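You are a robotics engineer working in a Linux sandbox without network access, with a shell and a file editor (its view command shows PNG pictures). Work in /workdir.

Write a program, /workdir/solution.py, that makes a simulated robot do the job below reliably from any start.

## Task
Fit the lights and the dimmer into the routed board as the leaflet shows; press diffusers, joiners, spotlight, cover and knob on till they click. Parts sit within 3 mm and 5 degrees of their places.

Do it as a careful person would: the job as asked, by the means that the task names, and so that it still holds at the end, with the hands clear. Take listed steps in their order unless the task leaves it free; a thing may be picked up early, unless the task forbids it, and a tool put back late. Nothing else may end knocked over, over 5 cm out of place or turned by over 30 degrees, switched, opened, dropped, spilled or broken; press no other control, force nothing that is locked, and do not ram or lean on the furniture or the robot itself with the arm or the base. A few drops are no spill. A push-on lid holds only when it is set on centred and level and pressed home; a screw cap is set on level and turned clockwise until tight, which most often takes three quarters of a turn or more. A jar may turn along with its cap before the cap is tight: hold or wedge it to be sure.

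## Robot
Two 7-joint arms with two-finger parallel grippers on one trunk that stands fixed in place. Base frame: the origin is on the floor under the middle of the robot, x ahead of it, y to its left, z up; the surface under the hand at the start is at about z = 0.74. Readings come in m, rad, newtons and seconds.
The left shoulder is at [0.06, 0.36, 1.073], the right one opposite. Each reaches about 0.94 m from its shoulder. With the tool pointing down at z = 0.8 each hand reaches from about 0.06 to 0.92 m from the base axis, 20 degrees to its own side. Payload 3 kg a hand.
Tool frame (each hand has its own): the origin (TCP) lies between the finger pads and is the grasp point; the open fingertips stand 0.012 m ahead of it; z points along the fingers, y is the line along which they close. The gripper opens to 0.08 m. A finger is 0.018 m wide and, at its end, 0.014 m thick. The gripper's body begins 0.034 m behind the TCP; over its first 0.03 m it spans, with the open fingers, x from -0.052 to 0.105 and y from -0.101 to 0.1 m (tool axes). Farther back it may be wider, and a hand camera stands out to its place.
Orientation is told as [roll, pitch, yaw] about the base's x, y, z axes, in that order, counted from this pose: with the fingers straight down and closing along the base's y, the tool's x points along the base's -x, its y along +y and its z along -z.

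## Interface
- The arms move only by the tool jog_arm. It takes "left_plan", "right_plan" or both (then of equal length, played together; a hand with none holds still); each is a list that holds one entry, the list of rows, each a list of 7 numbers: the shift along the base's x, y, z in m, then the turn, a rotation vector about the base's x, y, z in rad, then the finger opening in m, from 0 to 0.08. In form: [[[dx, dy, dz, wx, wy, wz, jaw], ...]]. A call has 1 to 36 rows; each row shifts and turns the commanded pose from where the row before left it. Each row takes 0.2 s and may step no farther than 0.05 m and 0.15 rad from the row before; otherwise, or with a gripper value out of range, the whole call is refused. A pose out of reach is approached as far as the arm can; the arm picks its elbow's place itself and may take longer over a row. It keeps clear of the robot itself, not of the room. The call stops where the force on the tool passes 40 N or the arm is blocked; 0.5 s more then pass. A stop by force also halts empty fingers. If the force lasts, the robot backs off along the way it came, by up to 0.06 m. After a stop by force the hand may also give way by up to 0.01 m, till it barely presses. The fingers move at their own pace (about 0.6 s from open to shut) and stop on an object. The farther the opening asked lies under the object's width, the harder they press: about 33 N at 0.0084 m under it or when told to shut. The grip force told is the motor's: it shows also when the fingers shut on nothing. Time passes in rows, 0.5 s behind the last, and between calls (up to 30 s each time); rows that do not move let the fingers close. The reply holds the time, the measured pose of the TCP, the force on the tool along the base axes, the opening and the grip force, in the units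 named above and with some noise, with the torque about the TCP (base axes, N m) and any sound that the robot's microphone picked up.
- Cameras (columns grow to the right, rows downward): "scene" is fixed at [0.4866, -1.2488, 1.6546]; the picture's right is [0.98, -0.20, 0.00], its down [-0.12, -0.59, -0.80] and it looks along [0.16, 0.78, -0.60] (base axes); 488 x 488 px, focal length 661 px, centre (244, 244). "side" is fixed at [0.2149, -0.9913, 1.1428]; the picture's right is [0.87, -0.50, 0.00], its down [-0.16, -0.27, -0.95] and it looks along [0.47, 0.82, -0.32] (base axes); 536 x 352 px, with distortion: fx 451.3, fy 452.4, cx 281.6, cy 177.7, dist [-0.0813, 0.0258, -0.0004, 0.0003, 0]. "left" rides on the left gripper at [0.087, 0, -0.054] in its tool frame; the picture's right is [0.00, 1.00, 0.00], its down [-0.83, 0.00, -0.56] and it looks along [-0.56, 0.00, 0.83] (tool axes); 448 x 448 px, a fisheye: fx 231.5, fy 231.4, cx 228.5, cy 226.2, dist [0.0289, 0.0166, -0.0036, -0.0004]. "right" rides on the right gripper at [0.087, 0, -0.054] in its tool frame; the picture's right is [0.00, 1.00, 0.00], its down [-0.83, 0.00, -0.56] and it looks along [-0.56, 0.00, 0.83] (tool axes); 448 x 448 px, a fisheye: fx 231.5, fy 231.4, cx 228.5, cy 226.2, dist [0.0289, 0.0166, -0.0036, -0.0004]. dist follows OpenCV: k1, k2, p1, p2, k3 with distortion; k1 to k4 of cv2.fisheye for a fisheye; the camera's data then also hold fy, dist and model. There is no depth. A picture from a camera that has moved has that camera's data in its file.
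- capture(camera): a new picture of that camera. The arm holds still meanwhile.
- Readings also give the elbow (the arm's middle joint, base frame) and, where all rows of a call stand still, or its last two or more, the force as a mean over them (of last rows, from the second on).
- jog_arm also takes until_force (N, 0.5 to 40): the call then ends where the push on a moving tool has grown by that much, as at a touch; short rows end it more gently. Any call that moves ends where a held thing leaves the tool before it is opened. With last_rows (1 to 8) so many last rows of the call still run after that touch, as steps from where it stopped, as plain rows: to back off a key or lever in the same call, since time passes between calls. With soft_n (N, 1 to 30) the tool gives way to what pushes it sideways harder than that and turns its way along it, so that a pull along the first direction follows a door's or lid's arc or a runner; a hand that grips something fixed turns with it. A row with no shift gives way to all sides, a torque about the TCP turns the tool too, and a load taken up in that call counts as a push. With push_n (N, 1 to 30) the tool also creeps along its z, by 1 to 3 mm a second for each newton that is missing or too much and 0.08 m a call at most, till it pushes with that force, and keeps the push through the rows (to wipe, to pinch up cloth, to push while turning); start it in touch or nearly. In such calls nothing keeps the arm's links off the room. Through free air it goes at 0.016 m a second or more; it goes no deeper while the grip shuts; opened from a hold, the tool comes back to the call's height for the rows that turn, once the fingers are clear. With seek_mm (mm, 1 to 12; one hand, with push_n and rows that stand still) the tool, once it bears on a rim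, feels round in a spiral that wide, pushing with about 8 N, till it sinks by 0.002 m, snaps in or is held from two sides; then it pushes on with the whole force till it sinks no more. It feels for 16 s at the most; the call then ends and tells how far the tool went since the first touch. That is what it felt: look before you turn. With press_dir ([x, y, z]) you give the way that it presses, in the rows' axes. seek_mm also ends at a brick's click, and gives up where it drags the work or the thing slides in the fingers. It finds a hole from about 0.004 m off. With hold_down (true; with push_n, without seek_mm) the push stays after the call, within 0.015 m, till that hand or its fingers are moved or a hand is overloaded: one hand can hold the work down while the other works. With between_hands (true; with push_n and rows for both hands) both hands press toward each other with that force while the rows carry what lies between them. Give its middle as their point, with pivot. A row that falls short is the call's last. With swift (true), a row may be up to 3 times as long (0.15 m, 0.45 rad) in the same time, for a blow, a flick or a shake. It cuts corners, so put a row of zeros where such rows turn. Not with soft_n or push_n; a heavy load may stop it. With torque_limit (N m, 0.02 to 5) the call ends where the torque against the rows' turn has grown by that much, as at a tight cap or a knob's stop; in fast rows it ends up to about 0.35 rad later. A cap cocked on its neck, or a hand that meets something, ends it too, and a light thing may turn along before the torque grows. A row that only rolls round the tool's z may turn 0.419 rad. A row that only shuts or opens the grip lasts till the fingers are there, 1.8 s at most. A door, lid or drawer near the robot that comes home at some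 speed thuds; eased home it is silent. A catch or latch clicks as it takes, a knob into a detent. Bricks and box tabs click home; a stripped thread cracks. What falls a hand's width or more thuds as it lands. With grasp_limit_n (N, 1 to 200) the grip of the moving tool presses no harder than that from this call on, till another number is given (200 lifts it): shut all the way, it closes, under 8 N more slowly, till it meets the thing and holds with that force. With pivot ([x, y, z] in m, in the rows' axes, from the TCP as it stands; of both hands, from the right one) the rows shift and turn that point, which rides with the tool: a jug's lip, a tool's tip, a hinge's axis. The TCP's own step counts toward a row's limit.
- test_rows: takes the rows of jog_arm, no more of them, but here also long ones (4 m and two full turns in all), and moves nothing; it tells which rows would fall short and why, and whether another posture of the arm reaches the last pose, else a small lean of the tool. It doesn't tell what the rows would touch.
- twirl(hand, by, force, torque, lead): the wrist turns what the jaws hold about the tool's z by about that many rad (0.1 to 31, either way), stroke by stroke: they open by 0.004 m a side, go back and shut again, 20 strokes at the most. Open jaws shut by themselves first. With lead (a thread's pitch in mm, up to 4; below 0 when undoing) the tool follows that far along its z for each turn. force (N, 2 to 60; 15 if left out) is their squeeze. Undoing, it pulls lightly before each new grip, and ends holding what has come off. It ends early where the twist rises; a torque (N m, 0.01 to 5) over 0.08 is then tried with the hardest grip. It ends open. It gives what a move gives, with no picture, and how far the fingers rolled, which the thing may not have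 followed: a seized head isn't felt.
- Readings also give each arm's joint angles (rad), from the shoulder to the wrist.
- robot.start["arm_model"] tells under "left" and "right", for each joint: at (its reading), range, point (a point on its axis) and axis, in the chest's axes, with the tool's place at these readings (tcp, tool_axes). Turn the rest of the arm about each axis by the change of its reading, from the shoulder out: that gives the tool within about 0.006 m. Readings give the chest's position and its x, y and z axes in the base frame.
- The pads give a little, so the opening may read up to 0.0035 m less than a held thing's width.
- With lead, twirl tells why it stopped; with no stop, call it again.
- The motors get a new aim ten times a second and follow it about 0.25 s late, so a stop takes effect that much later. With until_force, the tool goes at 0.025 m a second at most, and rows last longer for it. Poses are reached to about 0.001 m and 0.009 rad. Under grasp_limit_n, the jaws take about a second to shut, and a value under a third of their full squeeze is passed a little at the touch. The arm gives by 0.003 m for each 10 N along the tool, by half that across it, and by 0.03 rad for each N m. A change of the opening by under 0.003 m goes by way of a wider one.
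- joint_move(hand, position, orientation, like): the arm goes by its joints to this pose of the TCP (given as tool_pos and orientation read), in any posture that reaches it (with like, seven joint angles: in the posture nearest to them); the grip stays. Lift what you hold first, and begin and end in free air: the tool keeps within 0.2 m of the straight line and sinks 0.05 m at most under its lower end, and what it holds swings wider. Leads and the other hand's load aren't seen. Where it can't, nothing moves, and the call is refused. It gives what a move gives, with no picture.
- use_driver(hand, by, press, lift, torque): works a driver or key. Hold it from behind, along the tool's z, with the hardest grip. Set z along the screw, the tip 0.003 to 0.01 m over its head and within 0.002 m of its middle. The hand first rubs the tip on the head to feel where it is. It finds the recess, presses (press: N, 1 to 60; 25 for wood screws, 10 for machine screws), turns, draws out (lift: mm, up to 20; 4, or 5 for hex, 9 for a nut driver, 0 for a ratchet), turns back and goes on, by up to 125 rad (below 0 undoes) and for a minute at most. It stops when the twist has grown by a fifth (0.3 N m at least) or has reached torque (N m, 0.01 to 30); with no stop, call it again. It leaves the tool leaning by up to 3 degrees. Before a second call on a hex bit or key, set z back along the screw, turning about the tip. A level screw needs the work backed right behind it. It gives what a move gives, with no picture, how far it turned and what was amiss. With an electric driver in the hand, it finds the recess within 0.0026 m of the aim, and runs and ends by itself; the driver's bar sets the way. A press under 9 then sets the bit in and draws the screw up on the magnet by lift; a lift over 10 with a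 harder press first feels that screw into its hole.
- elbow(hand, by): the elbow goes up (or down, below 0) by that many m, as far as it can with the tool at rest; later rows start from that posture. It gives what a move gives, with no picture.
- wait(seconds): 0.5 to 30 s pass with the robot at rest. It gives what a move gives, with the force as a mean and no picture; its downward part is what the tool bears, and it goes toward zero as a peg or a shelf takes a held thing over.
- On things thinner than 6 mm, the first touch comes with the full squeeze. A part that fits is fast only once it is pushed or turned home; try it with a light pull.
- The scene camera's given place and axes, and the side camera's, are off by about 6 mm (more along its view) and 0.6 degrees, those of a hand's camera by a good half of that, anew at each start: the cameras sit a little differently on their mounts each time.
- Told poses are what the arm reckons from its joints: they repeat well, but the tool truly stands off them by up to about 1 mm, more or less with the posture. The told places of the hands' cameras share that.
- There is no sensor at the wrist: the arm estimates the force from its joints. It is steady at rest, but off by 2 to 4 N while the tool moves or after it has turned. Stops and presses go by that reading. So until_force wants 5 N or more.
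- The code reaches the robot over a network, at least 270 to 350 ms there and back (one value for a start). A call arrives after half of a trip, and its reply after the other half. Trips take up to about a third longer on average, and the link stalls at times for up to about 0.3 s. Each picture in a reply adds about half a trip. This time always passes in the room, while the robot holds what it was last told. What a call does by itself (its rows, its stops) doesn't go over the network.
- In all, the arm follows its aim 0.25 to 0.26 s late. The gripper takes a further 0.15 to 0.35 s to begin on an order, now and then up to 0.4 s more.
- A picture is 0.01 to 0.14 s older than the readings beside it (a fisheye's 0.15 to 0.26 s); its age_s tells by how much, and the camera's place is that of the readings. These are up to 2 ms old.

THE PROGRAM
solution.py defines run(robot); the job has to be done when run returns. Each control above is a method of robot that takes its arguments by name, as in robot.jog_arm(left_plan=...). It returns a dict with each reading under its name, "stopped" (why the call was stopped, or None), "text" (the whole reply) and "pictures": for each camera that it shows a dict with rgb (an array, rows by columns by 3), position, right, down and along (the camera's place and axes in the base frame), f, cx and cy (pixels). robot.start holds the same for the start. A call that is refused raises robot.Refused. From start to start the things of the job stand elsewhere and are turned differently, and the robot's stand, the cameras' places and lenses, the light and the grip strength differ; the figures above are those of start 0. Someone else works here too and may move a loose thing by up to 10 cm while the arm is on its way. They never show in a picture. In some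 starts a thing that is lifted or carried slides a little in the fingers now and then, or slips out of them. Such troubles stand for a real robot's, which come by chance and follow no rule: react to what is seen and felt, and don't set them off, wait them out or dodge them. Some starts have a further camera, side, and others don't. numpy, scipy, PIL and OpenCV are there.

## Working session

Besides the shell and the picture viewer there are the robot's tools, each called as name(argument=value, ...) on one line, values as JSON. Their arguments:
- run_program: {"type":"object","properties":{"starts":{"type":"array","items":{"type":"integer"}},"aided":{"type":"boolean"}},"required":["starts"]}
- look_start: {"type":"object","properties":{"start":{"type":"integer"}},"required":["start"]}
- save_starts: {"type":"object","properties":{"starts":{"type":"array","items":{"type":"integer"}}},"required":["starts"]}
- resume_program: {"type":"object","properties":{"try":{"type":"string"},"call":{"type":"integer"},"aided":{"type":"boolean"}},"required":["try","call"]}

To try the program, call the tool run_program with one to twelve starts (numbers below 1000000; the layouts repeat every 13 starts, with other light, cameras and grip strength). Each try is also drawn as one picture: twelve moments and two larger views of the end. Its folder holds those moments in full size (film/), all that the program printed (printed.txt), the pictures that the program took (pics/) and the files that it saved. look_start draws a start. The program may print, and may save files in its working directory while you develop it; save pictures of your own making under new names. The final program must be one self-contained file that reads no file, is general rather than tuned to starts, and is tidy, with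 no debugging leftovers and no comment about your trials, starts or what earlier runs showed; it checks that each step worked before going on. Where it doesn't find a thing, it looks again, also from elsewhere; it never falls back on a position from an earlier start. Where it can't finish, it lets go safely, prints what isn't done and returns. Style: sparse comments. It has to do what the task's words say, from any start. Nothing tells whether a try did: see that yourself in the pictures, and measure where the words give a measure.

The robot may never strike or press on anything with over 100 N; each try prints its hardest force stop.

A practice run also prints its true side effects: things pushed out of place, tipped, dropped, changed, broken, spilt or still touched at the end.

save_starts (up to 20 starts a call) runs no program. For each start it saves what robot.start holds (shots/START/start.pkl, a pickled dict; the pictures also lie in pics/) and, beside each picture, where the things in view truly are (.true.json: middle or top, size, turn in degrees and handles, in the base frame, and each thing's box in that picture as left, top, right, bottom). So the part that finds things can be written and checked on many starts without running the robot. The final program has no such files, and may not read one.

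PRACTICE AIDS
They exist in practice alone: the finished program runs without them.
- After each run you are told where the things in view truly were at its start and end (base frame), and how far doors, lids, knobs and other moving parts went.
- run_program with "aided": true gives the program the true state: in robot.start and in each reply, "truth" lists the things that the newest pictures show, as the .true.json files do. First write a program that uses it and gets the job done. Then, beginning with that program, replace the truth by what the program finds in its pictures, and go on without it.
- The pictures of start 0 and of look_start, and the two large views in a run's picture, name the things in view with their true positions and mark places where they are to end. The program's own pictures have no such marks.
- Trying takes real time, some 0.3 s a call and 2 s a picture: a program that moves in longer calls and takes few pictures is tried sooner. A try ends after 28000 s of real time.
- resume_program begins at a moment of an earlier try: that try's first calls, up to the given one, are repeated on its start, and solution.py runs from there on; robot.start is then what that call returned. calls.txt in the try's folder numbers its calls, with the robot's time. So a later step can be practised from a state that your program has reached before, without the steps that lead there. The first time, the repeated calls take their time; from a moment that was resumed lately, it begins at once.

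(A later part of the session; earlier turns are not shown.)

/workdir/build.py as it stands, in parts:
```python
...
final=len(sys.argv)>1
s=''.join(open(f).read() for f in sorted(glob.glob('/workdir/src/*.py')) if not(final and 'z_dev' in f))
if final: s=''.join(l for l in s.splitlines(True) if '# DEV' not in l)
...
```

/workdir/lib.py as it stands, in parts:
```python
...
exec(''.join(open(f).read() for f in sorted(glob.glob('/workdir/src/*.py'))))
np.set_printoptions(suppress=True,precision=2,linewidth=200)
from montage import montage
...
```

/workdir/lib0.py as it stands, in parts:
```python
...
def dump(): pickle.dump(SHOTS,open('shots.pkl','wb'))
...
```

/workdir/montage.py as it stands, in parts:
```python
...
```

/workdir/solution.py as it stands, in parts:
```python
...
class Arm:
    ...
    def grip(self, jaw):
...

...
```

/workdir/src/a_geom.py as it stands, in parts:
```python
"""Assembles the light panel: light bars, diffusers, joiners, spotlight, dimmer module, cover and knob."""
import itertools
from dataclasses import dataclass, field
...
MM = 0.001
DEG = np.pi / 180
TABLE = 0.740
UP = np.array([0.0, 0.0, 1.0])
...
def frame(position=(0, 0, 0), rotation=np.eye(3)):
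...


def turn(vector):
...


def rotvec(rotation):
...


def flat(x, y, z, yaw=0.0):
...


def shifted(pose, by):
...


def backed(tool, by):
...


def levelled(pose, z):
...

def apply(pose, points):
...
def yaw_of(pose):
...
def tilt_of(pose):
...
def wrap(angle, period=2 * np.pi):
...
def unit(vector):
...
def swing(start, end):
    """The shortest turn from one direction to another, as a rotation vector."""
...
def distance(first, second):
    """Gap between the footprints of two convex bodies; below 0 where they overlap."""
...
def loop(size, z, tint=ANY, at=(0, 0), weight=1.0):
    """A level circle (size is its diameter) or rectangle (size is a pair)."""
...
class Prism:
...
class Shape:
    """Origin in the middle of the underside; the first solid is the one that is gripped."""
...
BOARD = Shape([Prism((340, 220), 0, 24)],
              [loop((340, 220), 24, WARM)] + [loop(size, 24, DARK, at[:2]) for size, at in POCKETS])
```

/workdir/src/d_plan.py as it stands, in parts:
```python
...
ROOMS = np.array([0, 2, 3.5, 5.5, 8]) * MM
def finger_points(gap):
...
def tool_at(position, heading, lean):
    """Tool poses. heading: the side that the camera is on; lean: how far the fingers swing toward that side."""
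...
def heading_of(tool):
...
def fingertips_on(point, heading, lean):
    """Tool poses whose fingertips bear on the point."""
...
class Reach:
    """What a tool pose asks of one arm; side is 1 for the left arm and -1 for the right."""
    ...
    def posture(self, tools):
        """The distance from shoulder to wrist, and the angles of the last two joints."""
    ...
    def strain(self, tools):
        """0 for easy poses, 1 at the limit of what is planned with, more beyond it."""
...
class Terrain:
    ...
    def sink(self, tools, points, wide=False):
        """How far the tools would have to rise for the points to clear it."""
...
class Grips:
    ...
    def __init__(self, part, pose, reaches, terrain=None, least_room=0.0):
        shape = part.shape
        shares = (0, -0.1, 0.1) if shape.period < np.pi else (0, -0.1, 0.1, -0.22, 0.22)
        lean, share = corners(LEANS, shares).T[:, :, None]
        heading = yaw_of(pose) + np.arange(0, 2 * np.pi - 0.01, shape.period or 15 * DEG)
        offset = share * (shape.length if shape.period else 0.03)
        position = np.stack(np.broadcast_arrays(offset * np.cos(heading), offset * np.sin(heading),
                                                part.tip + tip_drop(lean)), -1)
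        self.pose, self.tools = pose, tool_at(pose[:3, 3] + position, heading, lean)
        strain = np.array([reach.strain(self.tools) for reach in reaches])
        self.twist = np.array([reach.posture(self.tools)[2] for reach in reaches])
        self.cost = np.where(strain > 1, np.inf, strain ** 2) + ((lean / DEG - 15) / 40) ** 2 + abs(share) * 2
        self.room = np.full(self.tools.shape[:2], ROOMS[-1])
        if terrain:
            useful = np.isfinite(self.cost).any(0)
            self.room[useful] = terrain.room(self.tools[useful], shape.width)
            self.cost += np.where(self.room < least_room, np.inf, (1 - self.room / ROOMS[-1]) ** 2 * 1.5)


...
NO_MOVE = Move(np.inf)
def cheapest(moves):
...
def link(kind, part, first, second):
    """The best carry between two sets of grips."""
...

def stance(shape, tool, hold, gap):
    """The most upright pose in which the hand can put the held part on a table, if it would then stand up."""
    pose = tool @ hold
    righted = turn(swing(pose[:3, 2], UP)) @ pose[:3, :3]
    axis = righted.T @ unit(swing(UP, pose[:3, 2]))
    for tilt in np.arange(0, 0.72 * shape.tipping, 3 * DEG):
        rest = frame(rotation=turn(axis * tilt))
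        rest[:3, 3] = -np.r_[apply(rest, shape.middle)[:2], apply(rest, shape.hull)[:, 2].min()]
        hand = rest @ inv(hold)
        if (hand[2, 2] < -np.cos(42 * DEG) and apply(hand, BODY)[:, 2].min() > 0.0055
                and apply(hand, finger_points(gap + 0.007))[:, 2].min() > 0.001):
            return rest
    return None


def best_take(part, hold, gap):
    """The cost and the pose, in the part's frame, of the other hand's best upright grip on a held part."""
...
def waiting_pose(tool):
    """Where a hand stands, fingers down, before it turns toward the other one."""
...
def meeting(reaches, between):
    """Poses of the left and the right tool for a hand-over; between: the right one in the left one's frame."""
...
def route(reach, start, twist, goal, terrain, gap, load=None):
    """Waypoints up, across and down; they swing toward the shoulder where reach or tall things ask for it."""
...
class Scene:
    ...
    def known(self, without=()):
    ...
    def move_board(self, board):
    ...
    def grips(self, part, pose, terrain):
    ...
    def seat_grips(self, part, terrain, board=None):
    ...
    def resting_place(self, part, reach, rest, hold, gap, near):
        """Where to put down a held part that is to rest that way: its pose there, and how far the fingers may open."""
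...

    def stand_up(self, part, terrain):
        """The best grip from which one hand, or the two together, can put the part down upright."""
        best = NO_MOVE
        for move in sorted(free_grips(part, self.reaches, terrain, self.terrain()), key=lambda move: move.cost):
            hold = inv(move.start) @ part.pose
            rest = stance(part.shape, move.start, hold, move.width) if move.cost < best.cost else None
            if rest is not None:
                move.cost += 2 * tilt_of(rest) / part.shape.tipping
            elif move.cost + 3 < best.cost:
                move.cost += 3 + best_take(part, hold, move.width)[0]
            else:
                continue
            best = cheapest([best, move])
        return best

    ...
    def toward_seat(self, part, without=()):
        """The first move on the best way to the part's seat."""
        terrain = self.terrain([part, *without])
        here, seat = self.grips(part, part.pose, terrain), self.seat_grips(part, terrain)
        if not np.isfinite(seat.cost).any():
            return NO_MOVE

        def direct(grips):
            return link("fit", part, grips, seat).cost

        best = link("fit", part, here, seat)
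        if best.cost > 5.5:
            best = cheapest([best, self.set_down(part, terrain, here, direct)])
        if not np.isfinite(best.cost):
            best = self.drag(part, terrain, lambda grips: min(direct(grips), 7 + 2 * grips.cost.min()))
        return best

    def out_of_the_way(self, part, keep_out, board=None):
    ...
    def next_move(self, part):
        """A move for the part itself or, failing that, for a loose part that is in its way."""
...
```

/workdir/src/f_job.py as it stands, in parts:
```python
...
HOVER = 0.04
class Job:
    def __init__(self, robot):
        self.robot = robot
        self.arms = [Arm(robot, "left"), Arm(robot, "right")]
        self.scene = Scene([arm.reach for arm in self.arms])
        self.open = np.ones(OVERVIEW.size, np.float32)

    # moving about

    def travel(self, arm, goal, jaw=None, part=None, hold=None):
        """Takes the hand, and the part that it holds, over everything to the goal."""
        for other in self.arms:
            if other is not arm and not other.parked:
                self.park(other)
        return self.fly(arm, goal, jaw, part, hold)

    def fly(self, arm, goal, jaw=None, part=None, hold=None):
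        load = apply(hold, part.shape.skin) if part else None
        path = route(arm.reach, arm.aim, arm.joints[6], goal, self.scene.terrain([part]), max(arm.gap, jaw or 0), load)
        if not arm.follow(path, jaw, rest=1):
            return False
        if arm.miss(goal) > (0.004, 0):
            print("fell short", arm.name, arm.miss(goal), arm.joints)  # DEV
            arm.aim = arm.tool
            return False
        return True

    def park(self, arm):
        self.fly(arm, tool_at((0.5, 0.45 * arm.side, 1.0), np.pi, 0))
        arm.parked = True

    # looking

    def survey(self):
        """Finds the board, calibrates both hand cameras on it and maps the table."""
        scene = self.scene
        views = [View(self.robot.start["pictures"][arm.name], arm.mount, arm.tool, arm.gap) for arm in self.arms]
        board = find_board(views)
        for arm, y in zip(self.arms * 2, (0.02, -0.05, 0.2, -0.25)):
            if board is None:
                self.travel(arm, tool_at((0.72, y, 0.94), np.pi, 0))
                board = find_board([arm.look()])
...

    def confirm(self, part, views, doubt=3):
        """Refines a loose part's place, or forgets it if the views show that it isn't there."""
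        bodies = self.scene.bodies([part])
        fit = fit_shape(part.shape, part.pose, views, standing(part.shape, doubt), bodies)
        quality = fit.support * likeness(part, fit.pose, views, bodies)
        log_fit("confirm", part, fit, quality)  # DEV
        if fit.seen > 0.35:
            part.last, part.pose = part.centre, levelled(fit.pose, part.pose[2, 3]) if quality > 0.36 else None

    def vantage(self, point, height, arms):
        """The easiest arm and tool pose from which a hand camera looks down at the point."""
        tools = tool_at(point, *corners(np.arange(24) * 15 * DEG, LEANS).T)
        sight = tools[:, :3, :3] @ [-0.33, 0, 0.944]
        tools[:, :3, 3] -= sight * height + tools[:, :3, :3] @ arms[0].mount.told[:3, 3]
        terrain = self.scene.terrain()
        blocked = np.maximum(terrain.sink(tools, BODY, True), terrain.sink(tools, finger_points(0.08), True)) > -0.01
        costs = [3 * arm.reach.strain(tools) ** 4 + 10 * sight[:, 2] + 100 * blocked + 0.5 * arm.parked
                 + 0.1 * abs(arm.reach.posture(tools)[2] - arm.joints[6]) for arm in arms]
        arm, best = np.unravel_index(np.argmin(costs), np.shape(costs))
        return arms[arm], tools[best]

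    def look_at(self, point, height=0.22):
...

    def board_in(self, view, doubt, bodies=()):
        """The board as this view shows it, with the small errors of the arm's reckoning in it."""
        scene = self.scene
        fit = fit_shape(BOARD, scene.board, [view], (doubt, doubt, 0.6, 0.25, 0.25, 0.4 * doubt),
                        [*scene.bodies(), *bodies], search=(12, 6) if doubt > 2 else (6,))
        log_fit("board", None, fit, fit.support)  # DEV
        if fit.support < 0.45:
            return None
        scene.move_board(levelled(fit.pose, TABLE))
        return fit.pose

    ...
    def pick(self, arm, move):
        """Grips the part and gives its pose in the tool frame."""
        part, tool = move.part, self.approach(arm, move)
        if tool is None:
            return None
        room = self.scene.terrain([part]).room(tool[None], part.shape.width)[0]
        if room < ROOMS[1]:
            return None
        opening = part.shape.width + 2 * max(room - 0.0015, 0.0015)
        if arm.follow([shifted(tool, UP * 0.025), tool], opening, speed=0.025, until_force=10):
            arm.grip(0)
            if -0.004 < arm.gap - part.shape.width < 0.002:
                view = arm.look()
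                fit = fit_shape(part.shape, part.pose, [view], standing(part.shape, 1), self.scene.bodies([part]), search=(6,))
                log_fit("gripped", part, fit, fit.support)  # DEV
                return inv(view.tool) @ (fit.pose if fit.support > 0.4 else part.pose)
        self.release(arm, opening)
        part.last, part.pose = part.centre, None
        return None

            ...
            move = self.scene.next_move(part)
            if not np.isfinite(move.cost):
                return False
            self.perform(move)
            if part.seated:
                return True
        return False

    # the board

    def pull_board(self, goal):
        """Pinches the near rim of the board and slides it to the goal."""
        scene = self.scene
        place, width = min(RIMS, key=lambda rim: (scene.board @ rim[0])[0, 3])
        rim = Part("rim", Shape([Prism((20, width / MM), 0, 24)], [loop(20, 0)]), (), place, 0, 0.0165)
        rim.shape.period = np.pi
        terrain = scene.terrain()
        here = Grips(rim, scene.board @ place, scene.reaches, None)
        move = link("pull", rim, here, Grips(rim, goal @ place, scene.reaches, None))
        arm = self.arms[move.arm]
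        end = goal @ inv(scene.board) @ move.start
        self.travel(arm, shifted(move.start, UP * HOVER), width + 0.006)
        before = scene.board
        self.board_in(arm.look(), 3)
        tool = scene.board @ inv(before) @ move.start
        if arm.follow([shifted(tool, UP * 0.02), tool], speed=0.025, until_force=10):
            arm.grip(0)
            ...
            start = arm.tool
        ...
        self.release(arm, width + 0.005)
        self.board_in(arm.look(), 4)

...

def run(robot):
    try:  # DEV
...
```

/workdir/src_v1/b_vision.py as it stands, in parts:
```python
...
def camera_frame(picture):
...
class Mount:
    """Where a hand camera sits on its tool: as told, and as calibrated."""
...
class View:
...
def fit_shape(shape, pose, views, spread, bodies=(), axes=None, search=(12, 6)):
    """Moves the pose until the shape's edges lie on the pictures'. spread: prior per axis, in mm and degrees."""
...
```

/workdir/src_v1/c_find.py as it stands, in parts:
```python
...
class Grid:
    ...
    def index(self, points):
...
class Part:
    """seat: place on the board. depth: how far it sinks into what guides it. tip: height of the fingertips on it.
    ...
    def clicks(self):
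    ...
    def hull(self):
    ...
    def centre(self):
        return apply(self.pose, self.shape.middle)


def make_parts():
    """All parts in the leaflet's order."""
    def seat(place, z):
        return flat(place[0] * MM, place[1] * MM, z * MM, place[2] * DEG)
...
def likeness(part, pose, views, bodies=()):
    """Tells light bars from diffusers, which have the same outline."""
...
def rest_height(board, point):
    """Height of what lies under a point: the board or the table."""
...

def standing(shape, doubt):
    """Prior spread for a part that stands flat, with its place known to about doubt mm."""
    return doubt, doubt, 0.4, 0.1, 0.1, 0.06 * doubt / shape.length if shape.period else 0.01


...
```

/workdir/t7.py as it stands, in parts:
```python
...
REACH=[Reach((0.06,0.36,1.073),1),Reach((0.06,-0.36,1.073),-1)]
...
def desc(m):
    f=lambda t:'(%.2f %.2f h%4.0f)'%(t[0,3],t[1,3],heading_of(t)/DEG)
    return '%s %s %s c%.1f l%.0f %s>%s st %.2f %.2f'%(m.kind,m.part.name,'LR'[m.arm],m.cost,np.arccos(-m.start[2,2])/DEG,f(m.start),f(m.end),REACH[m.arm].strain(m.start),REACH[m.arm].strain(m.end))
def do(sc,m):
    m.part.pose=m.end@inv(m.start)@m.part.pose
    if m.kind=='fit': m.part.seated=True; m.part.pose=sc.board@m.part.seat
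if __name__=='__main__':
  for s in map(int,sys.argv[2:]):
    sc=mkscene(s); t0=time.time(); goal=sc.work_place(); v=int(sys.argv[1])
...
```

```bash
cd /workdir && cat > src/e_arm.py <<'E'


# ---------------------------------------------------------------- driving an arm

class Slipped(Exception):
    """What a hand held is gone."""


class Arm:
    FINGERS_DOWN = np.diag([-1, 1, -1])

    def __init__(self, robot, name):
        start = robot.start
        self.robot, self.name, self.side = robot, name, 1 if name == "left" else -1
        shoulder = np.array(start["arm_model"][name]["point"][0]) @ start["chest axes"] + start["chest position"]
        self.reach = Reach(shoulder, self.side)
        self.parking = tool_at((0.5, 0.45 * self.side, 1.0), np.pi, 0)
        self.held, self.sounds = 0.0, ""
        self.read(start)
        self.aim, self.jaw, self.parked, self.easy_joints = self.tool, 0.08, False, list(self.joints)
        self.mount = Mount(inv(self.tool) @ camera_frame(start["pictures"][name]))

    def read(self, reply):
        rotation = Rotation.from_euler("xyz", reply[f"{self.name}_orientation"]).as_matrix() @ self.FINGERS_DOWN
        self.tool = frame(reply[f"{self.name}_tool_pos"], rotation)
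        self.gap, self.force = reply[f"{self.name}_finger_gap"], np.array(reply[f"{self.name}_ft_force"])
        self.joints = reply[f"{self.name}_joint angles"]
        self.sounds += "".join(line for line in reply["text"].splitlines() if line.startswith("heard"))
        log_reply(self, reply)  # DEV
        if self.held and self.gap < max(self.held - 0.008, 0.003):
            self.held, self.aim = 0.0, self.tool
            raise Slipped(self)

    @property
    def clicked(self):
        return self.sounds.rfind("snap") > self.sounds.rfind("pop")

    def follow(self, poses, jaw=None, speed=0.15, rest=0, **options):
        """Moves through the poses and then stands still for some rows; False if the call was stopped."""
        if jaw is not None:
            self.jaw, self.held = float(np.clip(jaw, 0, 0.08)), 0.0
        rows = []
        for before, after in zip([self.aim, *poses], poses):
            step = np.r_[after[:3, 3] - before[:3, 3], rotvec(after[:3, :3] @ before[:3, :3].T)]
            count = int(max(norm(step[:3]) / (speed * 0.2), norm(step[3:]) / 0.145)) + 1
            rows += [[*(step / count).tolist(), self.jaw]] * count
        rows += [[0.0] * 6 + [self.jaw]] * rest
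        rows = sabotage(self, rows, speed)  # DEV
        self.parked = False
        for first in range(0, len(rows), 36):
            reply = self.robot.jog_arm(**{f"{self.name}_plan": [rows[first:first + 36]]}, **options)
            self.read(reply)
            if reply["stopped"]:
                self.aim = self.tool
                return False
        self.aim = poses[-1] if len(poses) else self.aim
        return True

    def arrive(self, poses, jaw=None, **options):
        """Like follow, but tells whether the tool truly got there, and goes on from where it is."""
        arrived = self.follow(poses, jaw, rest=1, **options) and self.near(poses[-1], 0.004, 3 * DEG)
        if not arrived:
            print("fell short", self.name, rel(poses[-1], self.tool, np.eye(4)), self.joints)  # DEV
            self.read(self.robot.wait(seconds=0.5))
        self.aim = self.tool
        return arrived

    def near(self, pose, shift, angle):
        return norm(pose[:3, 3] - self.tool[:3, 3]) < shift and norm(rotvec(pose[:3, :3] @ self.tool[:3, :3].T)) < angle

    def unwind(self):
        """Goes by the joints to the parking pose, in an easy posture."""
        orientation = Rotation.from_matrix(self.parking[:3, :3] @ self.FINGERS_DOWN).as_euler("xyz")
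        with contextlib.suppress(self.robot.Refused):
            self.read(self.robot.joint_move(hand=self.name, position=self.parking[:3, 3].tolist(),
                                            orientation=orientation.tolist(), like=self.easy_joints))
            self.aim = self.tool

    def open(self, gap):
        self.follow([], gap, rest=1)

    def close_on(self, width):
        """Shuts the fingers; True if they stop on something of about that width."""
        self.open(0)
        self.held = self.gap if max(width - 0.008, 0.005) < self.gap < width + 0.004 else 0.0
        return self.held > 0

    def nudge(self, pose, **options):
        """Moves on from where the joints say the tool is, which makes up for the arm's small misses."""
        self.aim = self.tool
        return self.follow([pose], **{"speed": 0.03, "rest": 1} | options)

    def raised(self, height):
        """The aim, put that far over where the tool is."""
        return shifted(self.aim, UP * (self.tool[2, 3] + height - self.aim[2, 3]))

    def wiggle(self, radius, twist):
        """Circles round the aim, so that what bears on a rim finds its hole."""
        angles = np.arange(17) * np.pi / 6
        poses = [frame(self.aim[:3, 3] + radius * np.array([np.cos(a), np.sin(a), 0]),
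                       turn(UP * twist * np.sin(2.25 * a)) @ self.aim[:3, :3]) for a in angles]
        self.follow([*poses, self.aim], rest=1)

    def look(self):
        reply = self.robot.capture(camera=self.name)
        view = View(reply["pictures"][self.name], self.mount, self.tool, self.gap)
        log_view(self, view, reply)  # DEV
        return view
E
sed -i 's/^import itertools/import contextlib\nimport itertools/' src/a_geom.py
python - <<'E'
p='/workdir/src/f_job.py'; s=open(p).read()
head=s[:s.index('    # moving about')]
survey=s[s.index('    # looking'):s.index('    def confirm(')]
vant=s[s.index('    def vantage('):s.index('    def board_in(')]
board=s[s.index('    # the board'):]
moving='''    # moving about

    def fly(self, arm, goal, jaw=None, part=None, hold=None):
        """Takes the hand, and the part that it holds, over everything to the goal."""
        load = apply(hold, part.shape.skin) if part else None
        terrain = self.scene.terrain([part])
        return arm.arrive(route(arm.reach, arm.aim, arm.joints[6], goal, terrain, max(arm.gap, jaw or 0), load), jaw)

    def park(self, arm):
        if not self.fly(arm, arm.parking):
            arm.unwind()
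        arm.parked = True

    def travel(self, arm, goal, jaw=None, part=None, hold=None):
        """Flies to the goal with the other arm out of the way; if stopped, once more from higher up."""
        for other in self.arms:
            if other is not arm and not other.parked:
                self.park(other)
        if self.fly(arm, goal, jaw, part, hold):
            return True
        arm.arrive([arm.raised(0.06)])
        if not part:
            self.park(arm)
            arm.unwind()
        return self.fly(arm, goal, jaw, part, hold)

'''
confirm='''    def confirm(self, part, view, doubt=3):
        """Refines a loose part's place, or forgets it if the view shows that it isn't there."""
        bodies, axes = self.scene.bodies([part]), np.eye(4)
        fit = fit_shape(part.shape, part.pose, [view], standing(part.shape, doubt), bodies, axes)
        quality = fit.support * (likeness(part, fit.pose, [view], bodies) if upright(part.pose) else 1)
        log_fit("confirm", part, fit, quality)  # DEV
        if fit.seen > 0.6 and quality < 0.36:
            part.forget()
        elif fit.seen > 0.6 or quality > 0.55:
            spin = rotvec(fit.pose[:3, :3] @ part.pose[:3, :3].T)[2]
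            part.pose = frame(np.r_[fit.pose[:2, 3], part.pose[2, 3]], turn(spin * UP) @ part.pose[:3, :3])

'''
rest='''    def board_in(self, view, bodies=()):
        """The board as this view shows it, with the small errors of the arm's reckoning in it."""
        scene = self.scene
        for doubt, search in ((1.5, (6,)), (6, (24, 10, 4))):
            fit = fit_shape(BOARD, scene.board, [view], (doubt, doubt, 0.6, 0.25, 0.25, 0.4 * doubt),
                            [*scene.bodies(), *bodies], search=search)
            log_fit("board", None, fit, fit.support)  # DEV
            if fit.support > 0.55:
                scene.move_board(levelled(fit.pose, TABLE))
                return fit.pose
        return None

    # picking up and putting down

    def approach(self, arm, move):
        """Goes over the part and has a close look; gives the move's start pose for where the part truly is."""
        part, before = move.part, move.part.pose
        if not self.travel(arm, shifted(move.start, UP * HOVER), move.width + 0.02):
            return None
        view = arm.look()
        for other in self.scene.known():
            if not other.seated and distance(other.hull, apply(before, part.shape.hull)) < 0.035:
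                self.confirm(other, view)
        if part.pose is None or norm(part.pose[:3, 3] - before[:3, 3]) > 0.008:
            return None
        return part.pose @ inv(before) @ move.start

    def pick(self, arm, move):
        """Grips the part and gives its pose in the tool frame."""
        part, tool = move.part, self.approach(arm, move)
        room = -1 if tool is None else self.scene.terrain([part]).room(tool[None], move.width)[0]
        if room < ROOMS[1]:
            return None
        opening = move.width + 2 * max(room - 0.0015, 0.0015)
        hold, doubt = inv(tool) @ part.pose, 1 if upright(part.pose) else 3
        part.forget()
        if arm.follow([shifted(tool, UP * 0.025), tool], opening, speed=0.025, until_force=10) and arm.close_on(move.width):
            return self.as_gripped(arm, part, inv(arm.tool) @ tool @ hold, doubt)
        self.release(arm, opening)
        return None

    def as_gripped(self, arm, part, hold, doubt):
        """Measures a fresh hold, starting from the pose into which the pads have pushed the part."""
        view, hold = arm.look(), between_pads(part.shape, hold)
        spread = (doubt, 0.8, 0.4 * doubt, 0.4 * doubt, 0.6 * doubt ** 2, 0.5)
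        fit = fit_shape(part.shape, view.tool @ hold, [view], spread, self.scene.bodies([part]),
                        flat(0, 0, 0, heading_of(view.tool)), search=(6 * doubt, 4))
        log_fit("gripped", part, fit, fit.support)  # DEV
        return inv(view.tool) @ fit.pose if fit.support > 0.4 else hold

    def in_hand(self, part, hold, view):
        """The part's pose in the tool frame, if it is seen; between flat pads it can only slide and pitch."""
        axes, pose = flat(0, 0, 0, heading_of(view.tool)), view.tool @ hold
        same = fit_shape(part.shape, pose, [view], (0.6, 0.15, 0.4, 0.1, 0.5, 0.15), axes=axes, search=(3,))
        slid = fit_shape(part.shape, pose, [view], (4, 0.3, 4, 0.1, 6, 0.2), axes=axes, search=(20, 8, 4))
        log_hand(part, view, hold, same, slid)  # DEV
        fit = slid if slid.support > same.support + 0.05 else same
        return inv(view.tool) @ fit.pose if fit.support > 0.42 else None

    def release(self, arm, gap):
        eased = arm.raised(-0.0003)
        arm.follow([eased] if eased[2, 3] > arm.aim[2, 3] + 0.001 else [], speed=0.04)
        arm.follow([arm.aim, shifted(arm.aim, UP * 0.015), shifted(arm.aim, UP * HOVER)], gap, speed=0.08)

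    def set_down(self, arm, part, hold, place, gap):
        """Carries the part to a free place, lowers it till it touches, and sees how it stands."""
        if not self.travel(arm, shifted(place @ inv(hold), UP * 0.012), None, part, hold):
            place = levelled(arm.tool @ hold, rest_height(self.scene.board, arm.tool[:3, 3]))
        seen = self.in_hand(part, hold, arm.look())
        hold = hold if seen is None else seen
        tool = shifted(arm.tool, UP * (rest_height(self.scene.board, place[:3, 3]) + 0.0005
                                       - apply(arm.tool @ hold, part.shape.hull)[:, 2].min()))
        arm.follow([shifted(tool, UP * 0.006), tool], speed=0.025, until_force=8)
        pose = arm.tool @ hold
        part.pose = levelled(pose, rest_height(self.scene.board, pose[:3, 3]))
        self.release(arm, gap)
        if seen is None or tilt_of(pose) > 8 * DEG:
            part.forget()
        else:
            self.confirm(part, arm.look())

    def stand_up(self, arm, part, hold):
        """Puts a held part down upright; the other hand takes it over where one hand can't turn it that far."""
        rest = stance(part.shape, arm.tool, hold, arm.held)
        if rest is None:
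            arm, hold = self.hand_over(arm, part, hold)
            rest = stance(part.shape, arm.tool, hold, arm.held)
        if rest is None:
            rest = resting(part.shape, waiting_pose(arm.tool) @ hold)
        place, gap = self.scene.resting_place(part, arm.reach, rest, hold, arm.held, arm.tool[:3, 3])
        self.set_down(arm, part, hold, place, gap)

    def hand_over(self, giver, part, hold):
        """Gives the arm that holds the part afterwards, and its hold."""
        cost, take = best_take(part, hold, giver.held)
        if not np.isfinite(cost):
            return giver, hold
        taker, between = self.arms[giver.side > 0], hold @ take
        tools = meeting(self.scene.reaches, between if giver.side > 0 else inv(between))
        given, taken = tools[::giver.side]
        opening, width = part.shape.width + 0.008, giver.held
        ready = self.travel(giver, waiting_pose(given), None, part, hold) and giver.arrive([backed(given, 0.16), given])
        if ready:
            taken = giver.tool @ between
            ready = (self.fly(taker, waiting_pose(taken), opening) and taker.arrive([backed(taken, 0.16), backed(taken, 0.04)]))
            log_meeting(giver, taker, part, hold)  # DEV
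            ready = ready and taker.arrive([taken], speed=0.025, until_force=10) and taker.close_on(part.shape.width)
        keeper, other = (taker, giver) if ready else (giver, taker)
        if not other.parked:
            other.open(width + 0.008 if ready else opening)
            other.arrive([backed(other.tool, 0.04)], speed=0.05)
            self.withdraw(other, 0.12)
            self.park(other)
        self.withdraw(keeper, 0.04)
        return keeper, self.as_gripped(taker, part, inv(take), 2) if ready else hold

    def withdraw(self, arm, by):
        tool = backed(arm.tool, by)
        arm.arrive([tool, frame(tool[:3, 3], waiting_pose(tool)[:3, :3])])

    # fitting

    def line_up(self, arm, part, hold):
        """Brings the held part just over its seat; gives the hold and the tool pose at which it is home."""
        for _ in range(4):
            view = arm.look()
            seen = self.in_hand(part, hold, view)
            hold = hold if seen is None else seen
            board = self.board_in(view, [apply(view.tool @ hold, solid.hull) for solid in part.shape.solids])
            if seen is None or board is None:
                return hold, None
            home = aligned(part.shape, hold, arm.tool, board @ part.seat)
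            if self.scene.terrain([part]).sink(shifted(home, UP * part.let_go), finger_points(arm.gap)) > 0.001:
                return hold, None
            if arm.near(shifted(home, UP * (arm.tool - home)[2, 3]), 0.004, 2 * DEG):
                break
            arm.nudge(shifted(home, UP * (part.depth + 0.012)))
        for height in (0.008, 0.005, 0.002):
            if not arm.nudge(shifted(home, UP * (part.depth + height)), until_force=10):
                return hold, None
            log_step("over", arm, home, arm.force[2])  # DEV
        return hold, home

    def sink_to(self, arm, part, goal, slack):
        """Bears down lightly toward the goal, and feels round if the tool stays above it."""
        free = arm.force[2]  # DEV
        arm.nudge(goal, speed=0.015, rest=2)
        for radius in (0.0012, 0.0022, None):
            log_step("sink %s" % radius, arm, goal, free)  # DEV
            if arm.tool[2, 3] - goal[2, 3] < slack or arm.clicked:
                return True
            if radius:
                arm.wiggle(radius, 0.3 * radius / part.shape.length * (not part.shape.round))
        return False

    def press(self, arm, home, free):
        """Presses harder step by step until it clicks."""
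        for below in np.arange(0.002, 0.022, 0.003):
            if arm.clicked or arm.force[2] - free > 22 or not arm.follow([shifted(home, -UP * below)], speed=0.02, rest=2):
                break
            log_step("press", arm, home, free)  # DEV

    def insert(self, arm, part, hold, move):
        entered, above = False, part.depth - part.let_go + 0.012
        if self.travel(arm, shifted(move.end, UP * above), None, part, hold):
            for _ in range(2):
                hold, home = self.line_up(arm, part, hold)
                if home is None:
                    break
                free, arm.sounds = arm.force[2], ""
                entered = self.sink_to(arm, part, shifted(home, UP * (part.depth - 0.004)), 0.001)
                if entered:
                    break
                arm.follow([arm.raised(0.012)], speed=0.04)
        if not entered:
            self.stand_up(arm, part, hold)
            self.check_board()
            return
        if part.clicks:
            self.press(arm, home, free)
        else:
            arm.follow([shifted(home, UP * part.let_go)], speed=0.015)
        self.release(arm, max(move.end_gap - 0.003, move.width + 0.003))
        part.pose = self.scene.board @ part.seat
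        part.seated = arm.clicked or self.touch(arm, part)
        if not part.seated:
            part.forget()
            self.check_board()
        elif not part.clicks:
            self.measure_seat(part, arm.look())

    def touch(self, arm, part):
        """Feels with shut fingertips whether the part is down in its seat, and helps it home."""
        heading, lean = heading_of(arm.tool), np.arccos(-arm.tool[2, 2].clip(-1, 1))
        tool = fingertips_on(apply(part.pose, UP * part.shape.hull[:, 2].max()), heading, lean)
        down = arm.follow([shifted(tool, UP * 0.025), shifted(tool, UP * 0.012)], 0, speed=0.025, rest=1, until_force=10)
        free = arm.force[2]
        if down:
            down = self.sink_to(arm, part, shifted(tool, -UP * 0.0025), 0.0042) and arm.force[2] - free > 1.5
        if part.clicks and arm.tool[2, 3] - tool[2, 3] < 0.007:
            self.press(arm, tool, free)
            down = arm.clicked or abs(arm.tool[2, 3] - tool[2, 3]) < 0.001
        arm.follow([arm.raised(0.015), arm.raised(HOVER)], speed=0.06)
        arm.open(0.06)
        return down

    def measure_seat(self, base, view):
        """Moves the seats of the parts that go on a fitted one to where it lies in its pocket."""
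        board = self.board_in(view)
        if board is not None:
            fit = fit_shape(base.shape, board @ base.seat, [view], (0.6, 0.6, 0.3, 0.1, 0.1, 0.6),
                            self.scene.bodies([base]), search=(5,))
            log_seat(base, fit, board)  # DEV
            for part in self.scene.parts:
                if part.base is base and fit.support > 0.5:
                    part.seat = levelled(inv(board) @ fit.pose, part.seat[2, 3])

    def drag(self, arm, move):
        part, tool = move.part, self.approach(arm, move)
        if tool is None:
            return
        arm.follow([shifted(tool, UP * 0.008)], move.end_gap, rest=4)
        free, shift = arm.force[2], (move.end - move.start)[:3, 3]
        for below in np.arange(0.003, 0.016, 0.002):
            arm.follow([shifted(tool, -UP * below)], speed=0.02, rest=2)
            log_step("drag", arm, tool, free)  # DEV
            if arm.force[2] - free > 6:
                break
        start = arm.tool
        arm.follow([shifted(arm.aim, shift)], speed=0.025, rest=2)
        log_step("dragged", arm, shifted(tool, shift), free)  # DEV
        part.pose = shifted(part.pose, (arm.tool - start)[:3, 3] * [1, 1, 0])
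        part.forget()
        arm.follow([arm.raised(HOVER)], speed=0.06)

    def perform(self, move):
        log_move(self, move)  # DEV
        arm, part, start = self.arms[move.arm], move.part, move.part.pose
        if move.kind == "drag":
            return self.drag(arm, move)
        try:
            hold = self.pick(arm, move)
            if hold is None:
                return
            if move.kind == "fit":
                self.insert(arm, part, hold, move)
            elif move.kind == "set down":
                self.set_down(arm, part, hold, move.end @ inv(move.start) @ start, max(move.end_gap - 0.003, move.width + 0.003))
            else:
                self.stand_up(arm, part, hold)
        except Slipped as slip:
            arm = slip.args[0]
            log_lost(arm, part)  # DEV
            part.last, part.pose = arm.tool[:3, 3], None
            for each in self.arms:
                if each.tool[2, 2] > -0.7:
                    self.withdraw(each, 0.12)
            arm.arrive([arm.raised(HOVER)])

    def fit(self, part):
        for _ in range(14):
            for lost in self.scene.parts:
                if lost.pose is None and not self.search(lost) and lost is part:
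                    return False
            move = self.scene.next_move(part)
            if not np.isfinite(move.cost):
                return False
            self.perform(move)
            if part.seated:
                return True
        return False

    def check_board(self):
        self.board_in(self.look_at(self.scene.board[:3, 3], 0.26))

'''
board=board.replace("self.board_in(arm.look(), 3)","self.board_in(arm.look())").replace("self.board_in(arm.look(), 4)","self.board_in(arm.look())").replace("arm.grip(0)","arm.open(0)")
board=board[:board.index('def run(robot)')].rstrip()+"\n"
open(p,'w').write(head+moving+survey+confirm+vant+rest+board)

p='/workdir/src/c_find.py'; s=open(p).read()
s=s.replace('''        return apply(self.pose, self.shape.middle)

''','''        return apply(self.pose, self.shape.middle)

    def forget(self):
        self.last, self.pose = self.centre, None

''',1)
s=s.replace('''def standing(shape, doubt):
    """Prior spread for a part that stands flat, with its place known to about doubt mm."""
    return doubt, doubt, 0.4, 0.1, 0.1, 0.06 * doubt / shape.length if shape.period else 0.01
''','''def upright(pose):
    return tilt_of(pose) < 1.5 * DEG


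def standing(shape, doubt):
    """Prior spread for a part at rest, with its place known to about doubt mm."""
    return doubt, doubt, 0.4, 0.1, 0.1, 0.06 * doubt / shape.length
''')
open(p,'w').write(s)

p='/workdir/src/d_plan.py'; s=open(p).read()
s=s.replace('''def stance(shape, tool, hold, gap):''','''def between_pads(shape, hold):
    """A pose in the tool frame, centred between the pads and turned flush with them."""
    line, middle = hold[1, :3], apply(hold, shape.middle)
    faces = np.r_[np.eye(3), -np.eye(3), [unit(line * [1, 1, 0]) * shape.round]]
    face = faces[np.argmax(faces @ line)]
    rotation = hold[:3, :3] @ turn(swing(face, line) * (face @ line > np.cos(20 * DEG)))
    return frame(middle * [1, 0, 1] - rotation @ shape.middle, rotation)


def aligned(shape, hold, tool, place):
    """The tool pose, turned as little as possible, that puts the held part at the place."""
    change = yaw_of(tool @ hold) - yaw_of(place)
    change -= wrap(change, shape.period) if shape.period else 0
    return place @ flat(0, 0, 0, change) @ inv(hold)


def resting(shape, pose):
    """The pose with that turn in which the part touches level ground at the origin."""
    pose = frame(rotation=pose[:3, :3])
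    return shifted(pose, -np.r_[apply(pose, shape.middle)[:2], apply(pose, shape.hull)[:, 2].min()])


def stance(shape, tool, hold, gap):''')
s=s.replace('''        rest = frame(rotation=turn(axis * tilt))
        rest[:3, 3] = -np.r_[apply(rest, shape.middle)[:2], apply(rest, shape.hull)[:, 2].min()]
''','''        rest = resting(shape, frame(rotation=turn(axis * tilt)))
''')
s=s.replace('''        here, seat = self.grips(part, part.pose, terrain), self.seat_grips(part, terrain)
        if not np.isfinite(seat.cost).any():
            return NO_MOVE

        def direct(grips):
            return link("fit", part, grips, seat).cost

        best = link("fit", part, here, seat)
        if best.cost > 5.5:
            best = cheapest([best, self.set_down(part, terrain, here, direct)])
        if not np.isfinite(best.cost):
''','''        here, seat = self.grips(part, part.pose, terrain), self.seat_grips(part, terrain)
        if not np.isfinite(seat.cost).any():
            return NO_MOVE

        def direct(grips):
            return link("fit", part, grips, seat).cost

        best = link("fit", part, here, seat)
        if best.cost > 5.5:
            best = cheapest([best, self.set_down(part, terrain, here, direct)])
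        if not np.isfinite(best.cost):
            best = self.stand_up(part, terrain, without)
        if not np.isfinite(best.cost):
''')
s=s.replace("def stand_up(self, part, terrain):","def stand_up(self, part, terrain, without=()):").replace("terrain, self.terrain()), key","terrain, self.terrain(without)), key")
s=s.replace('''        self.room = np.full(self.tools.shape[:2], ROOMS[-1])
''','''        self.cost += 0 if upright(pose) else np.inf
        self.room = np.full(self.tools.shape[:2], ROOMS[-1])
''')
open(p,'w').write(s)
E
cat > src/z_dev.py <<'E'


import pickle, sys, traceback
np.set_printoptions(suppress=True, precision=2, linewidth=200)
LOG = dict(views=[], hand=[], t=0, truth=None, lost=[])
OUT = []
_print = print
def print(*a, end="\n"): OUT.append(" ".join(map(str, a)) + end)
def P(*a): print("%6.1f" % LOG["t"], *a)
def log_reply(arm, reply):
    LOG["t"] = reply["time"]
    extra = [l[:160] for l in reply["text"].split("\n") if l and not l.startswith(("left", "right", "time", "chest", "stops so far"))]
    if reply["stopped"] or extra: P("   [%s] %s %s" % (arm.name, (reply["stopped"] or "")[:90], extra), arm.tool[:3, 3].round(3).tolist(), "F", arm.force)
def log_view(arm, view, reply):
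    pic = dict(reply["pictures"][arm.name]); pic["rgb"] = cv2.imencode(".png", np.asarray(pic["rgb"], np.uint8))[1]
    LOG["truth"] = reply.get("truth")
    view.index = len(LOG["views"])
    LOG["views"].append(dict(pic=pic, tool=arm.tool, hand=arm.name, gap=arm.gap, told=arm.mount.told, true=arm.mount.true, truth=LOG["truth"], t=LOG["t"]))
def vs_truth(name, pose, shape=None):
    ts = [t for t in LOG["truth"] or [] if t["name"].endswith(name)]
    if not ts: return ""
    c = pose[:3, 3] if shape is None else apply(pose, shape.hull).mean(0) * 0 + apply(pose, UP * shape.hull[:, 2].max() / 2)
    t = min(ts, key=lambda t: norm(c[:2] - t["centre"][:2]))
    return "truth d %s tilt %s/%.0f" % (((c - t["centre"]) * 1e3).round(1), t["tilt"], tilt_of(pose) / DEG)
def log_fit(tag, part, fit, q):
    name = part.name if part else "board"
    P("  v%d %s %s q %.2f seen %.2f at %s yaw %.1f" % (len(LOG["views"]) - 1, tag, name, q, fit.seen, fit.pose[:3, 3].round(4).tolist(), yaw_of(fit.pose) / DEG), vs_truth(name, fit.pose, part.shape if part else BOARD))
def rel(a, b, axes):
    R = axes[:3, :3]
    return np.r_[(b[:3, 3] - a[:3, 3]) @ R * 1e3, rotvec(b[:3, :3] @ a[:3, :3].T) @ R / DEG].round(1)
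def log_hand(part, view, hold, same, slid):
    axes = flat(0, 0, 0, heading_of(view.tool)); p = view.tool @ hold
    LOG["hand"].append((view.index, part.name, hold))
    P("  v%d hand same %.2f %s slid %.2f %s" % (view.index, same.support, rel(p, same.pose, axes), slid.support, rel(p, slid.pose, axes)), vs_truth(part.name, p, part.shape))
def log_step(tag, arm, aim, free):
    P("   ", tag, "off", rel(aim, arm.tool, flat(0, 0, 0, heading_of(aim))), "Fz %.1f" % (arm.force[2] - free), arm.force, "gap %.4f" % arm.gap)
def log_seat(part, fit, board):
    P("  seat", part.name, "q %.2f" % fit.support, rel(board @ part.seat, fit.pose, board @ part.seat), vs_truth(part.name, fit.pose, part.shape))
def log_move(job, m):
    f = lambda t: "-" if t is None else "(%.3f %.3f h%.0f)" % (t[0, 3], t[1, 3], heading_of(t) / DEG); r = job.arms[m.arm].reach
    P("== %s %s %s c%.1f lean %.0f %s>%s strain %.2f %.2f" % (m.kind, m.part.name, "LR"[m.arm], m.cost, np.arccos(-m.start[2, 2]) / DEG, f(m.start), f(m.end), r.strain(m.start), 0 if m.end is None else r.strain(m.end)))
def log_survey(job):
    print(); P("survey", [p.name for p in job.scene.parts if p.pose is None])
def log_lost(arm, part):
    P("LOST", part.name, "at", arm.tool[:3, 3].round(3).tolist(), "sabotage" if SAB.pop("done", 0) else "real")
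    if LOG["truth"] is not None:
        arm.look(); P("   lies", [(t["centre"], t["tilt"]) for t in LOG["truth"] if t["name"].endswith(part.name)])
def log_meeting(giver, taker, part, hold):
    P("meeting", giver.name, giver.joints, taker.joints)
    if SAB.get("pictures"):
        LOG["hand"].append((taker.look().index, part.name, inv(taker.tool) @ giver.tool @ hold))
SAB = {}
def sabotage(arm, rows, speed):
    if arm.held > 0 and speed > 0.1 and len(rows) > 6 and arm.tool[2, 2] < -0.7 and SAB.get("left", 0) > 0 and SAB["rng"].random() < SAB["chance"]:
        k = int(SAB["rng"].integers(2, min(len(rows), 33) - 2)); SAB["left"] -= 1; SAB["done"] = 1
        return rows[:k] + [r[:6] + [min(0.08, arm.held + 0.012)] for r in rows[k:k + 3]] + [[0.0] * 7] * 4
    return rows
def run(robot):
    job = Job(robot)
    try:
        (EXPERIMENT or Job.work)(job)
    except Exception:
        print(traceback.format_exc()); _print(traceback.format_exc()[-900:])
    finally:
        LOG["scene"] = [(p.name, p.pose, p.seated) for p in job.scene.parts], job.scene.board
        pickle.dump(LOG, open("log.pkl", "wb")); open("log.txt", "w").write("".join(OUT))
        _print("".join(l for l in "".join(OUT).splitlines(True) if any(k in l for k in ("LOST", "lies", "not ", "fell short")))[-700:])
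EXPERIMENT = None
E
cat > src/z_exp.py <<'E'
def flips(job):
    SAB["pictures"] = True
    job.survey(); sc = job.scene
    pickle.dump((sc.board, [p.pose for p in sc.parts]), open("poses.pkl", "wb"))
    by = {p.name: p for p in sc.parts}
    for name, roll in (("dimmer knob", 180), ("joiner", 180), ("medium light bar", 90), ("short light bar", 180), ("long diffuser", 180), ("medium diffuser", 90), ("dimmer cover", 180), ("spotlight", 180)):
        part = by[name]; true_shape, shape = part.shape, part.shape
        if part.pose is None: continue
        F = frame(shape.middle) @ frame(rotation=turn([roll * DEG, 0, 0])) @ frame(-shape.middle)
        move = sc.stand_up(part, sc.terrain([part]))
        fake = Part(name, Shape([Prism(shape.body.size if roll == 180 else (shape.length / MM, shape.height / MM), 0, (shape.height if roll == 180 else shape.width) / MM)], [loop(20, 0)]), (), None, 0, 0.004, pose=part.pose @ F)
        if roll == 90: F = frame(shape.middle) @ frame(rotation=turn([roll * DEG, 0, 0])) @ frame(-fake.shape.middle); fake.pose = part.pose @ F
        if name == "spotlight": fake.shape = Shape([Prism(54, 0, 22)], [loop(20, 0)])
        if name == "medium diffuser": fake.shape.width = 0.017
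        move = sc.stand_up(fake, sc.terrain([part]), [part]); move.part = part
        log_move(job, move); arm = job.arms[move.arm]
        try:
            hold = job.pick(arm, move)
            if hold is None: continue
            real = job.as_gripped, job.in_hand, job.confirm
            job.as_gripped = lambda a, p, h, d: (LOG["hand"].append((a.look().index, name, h @ inv(F))), h)[1]
            job.in_hand = lambda p, h, v: h
            job.confirm = lambda *a: None
            job.stand_up(arm, fake, hold @ F)
            job.as_gripped, job.in_hand, job.confirm = real
        except Slipped:
            P("slipped"); continue
        if fake.pose is None: continue
        part.pose = fake.pose @ inv(F); P("put", name, part.pose.round(4).tolist())
        for h in (0.2, 0.13):
            v = job.look_at(part.centre, h); LOG["lost"].append((v.index, name, part.pose))
EXPERIMENT = flips
E
sed -i "s/if not(final and 'z_dev' in f)/if not(final and 'z_' in f)/" build.py; python build.py && python t7.py 0 13 17 19 2>&1 | tail -20
```

```text
1941 lines
```

```bash
cd /workdir && sed -i "s/^np.set_printoptions(suppress=True,precision=2,linewidth=200)/print=_print\nnp.set_printoptions(suppress=True,precision=2,linewidth=200)/" lib.py && sed -i "s/f=lambda t:'(%.2f %.2f h%4.0f)'%(t\[0,3\],t\[1,3\],heading_of(t)\/DEG)/f=lambda t:'(%.2f %.2f h%4.0f)'%(t[0,3],t[1,3],heading_of(t)\/DEG)\n    if m.end is None: return '%s %s %s c%.1f w%.0f %s'%(m.kind,m.part.name,'LR'[m.arm],m.cost,m.width*1e3,f(m.start))/" t7.py && python - <<'E'
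p='/workdir/t7.py'; s=open(p).read()
s=s.replace('''def do(sc,m):
''','''def do(sc,m):
    if m.kind=='stand up':
        hold=inv(m.start)@m.part.pose; r=stance(m.part.shape,m.start,hold,m.width)
        m.part.pose=levelled(*(lambda p:(p,rest_height(sc.board,p[:3,3])))(sc.resting_place(m.part,REACH[m.arm],r,hold,m.width,m.start[:3,3])[0])); return
''')
open(p,'w').write(s)
E
python t7.py 0 13 17 19 2>&1 | tail -20
```

```text
== layout 0 board [ 0.78 -0.09] 84 pull 0.100 ['short diffuser'] 1.3s
   set down short diffuser R c4.5 l20 (0.61 0.05 h-173)>(0.63 -0.30 h 174) st 0.00 0.00
== layout 4 board [ 0.74 -0.08] -179 pull 0.070 [] 0.7s
   set down short light bar L c4.7 l10 (0.82 0.29 h  22)>(0.63 0.09 h -29) st 0.00 0.00 0.3s
   drag short diffuser L c11.6 l40 (0.93 0.28 h  10)>(0.78 0.26 h  10) st 0.83 0.83 0.3s
   set down short diffuser L c4.5 l10 (0.78 0.26 h 125)>(0.65 0.10 h 121) st 0.10 0.00 0.4s
== layout 6 board [ 0.76 -0.05] -90 pull 0.130 ['dimmer module'] 1.3s
   set down dimmer module R c4.4 l20 (0.60 0.04 h-167)>(0.63 -0.29 h 150) st 0.00 0.00
   set down short diffuser L c4.6 l30 (0.86 0.17 h  16)>(0.84 0.11 h  -0) st 0.06 0.00 0.6s
   drag long light bar L c7.9 l40 (0.93 0.25 h  -7)>(0.85 0.36 h  -7) st 0.88 0.69 0.2s
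  FAIL joiner
```

run_program(starts=[26], aided=true)

```text
start 26: the program ran to its end; ended at 653 s after 247 calls; force stops 0; side effects: none; picture: runs/015_start26/film.png
truly, at the start (base frame, m): routed board middle [0.783, -0.09, 0.752], turned 85.0 degrees; long light bar middle [0.759, 0.118, 0.748], turned -1.0 degrees; medium light bar middle [0.736, 0.27, 0.748], turned 32.0 degrees; short light bar middle [0.615, 0.293, 0.748], turned 25.0 degrees; dimmer module middle [0.636, -0.409, 0.759], turned 39.0 degrees; long diffuser middle [0.72, 0.189, 0.748], turned -8.0 degrees; medium diffuser middle [0.904, 0.3, 0.748], turned 32.0 degrees; short diffuser middle [0.606, 0.046, 0.748], turned -173.0 degrees; round joiner middle [0.693, -0.521, 0.751], turned -66.0 degrees; round joiner middle [0.867, -0.308, 0.751], turned -28.0 degrees; round joiner middle [0.815, -0.413, 0.751], turned 2.0 degrees; round spotlight middle [0.726, -0.35, 0.751], turned 83.0 degrees; dimmer cover middle [0.853, -0.484, 0.747], turned -50.0 degrees; dimmer knob middle [0.723, -0.608, 0.749], turned -108.0 degrees
truly, at the end (base frame, m):
```

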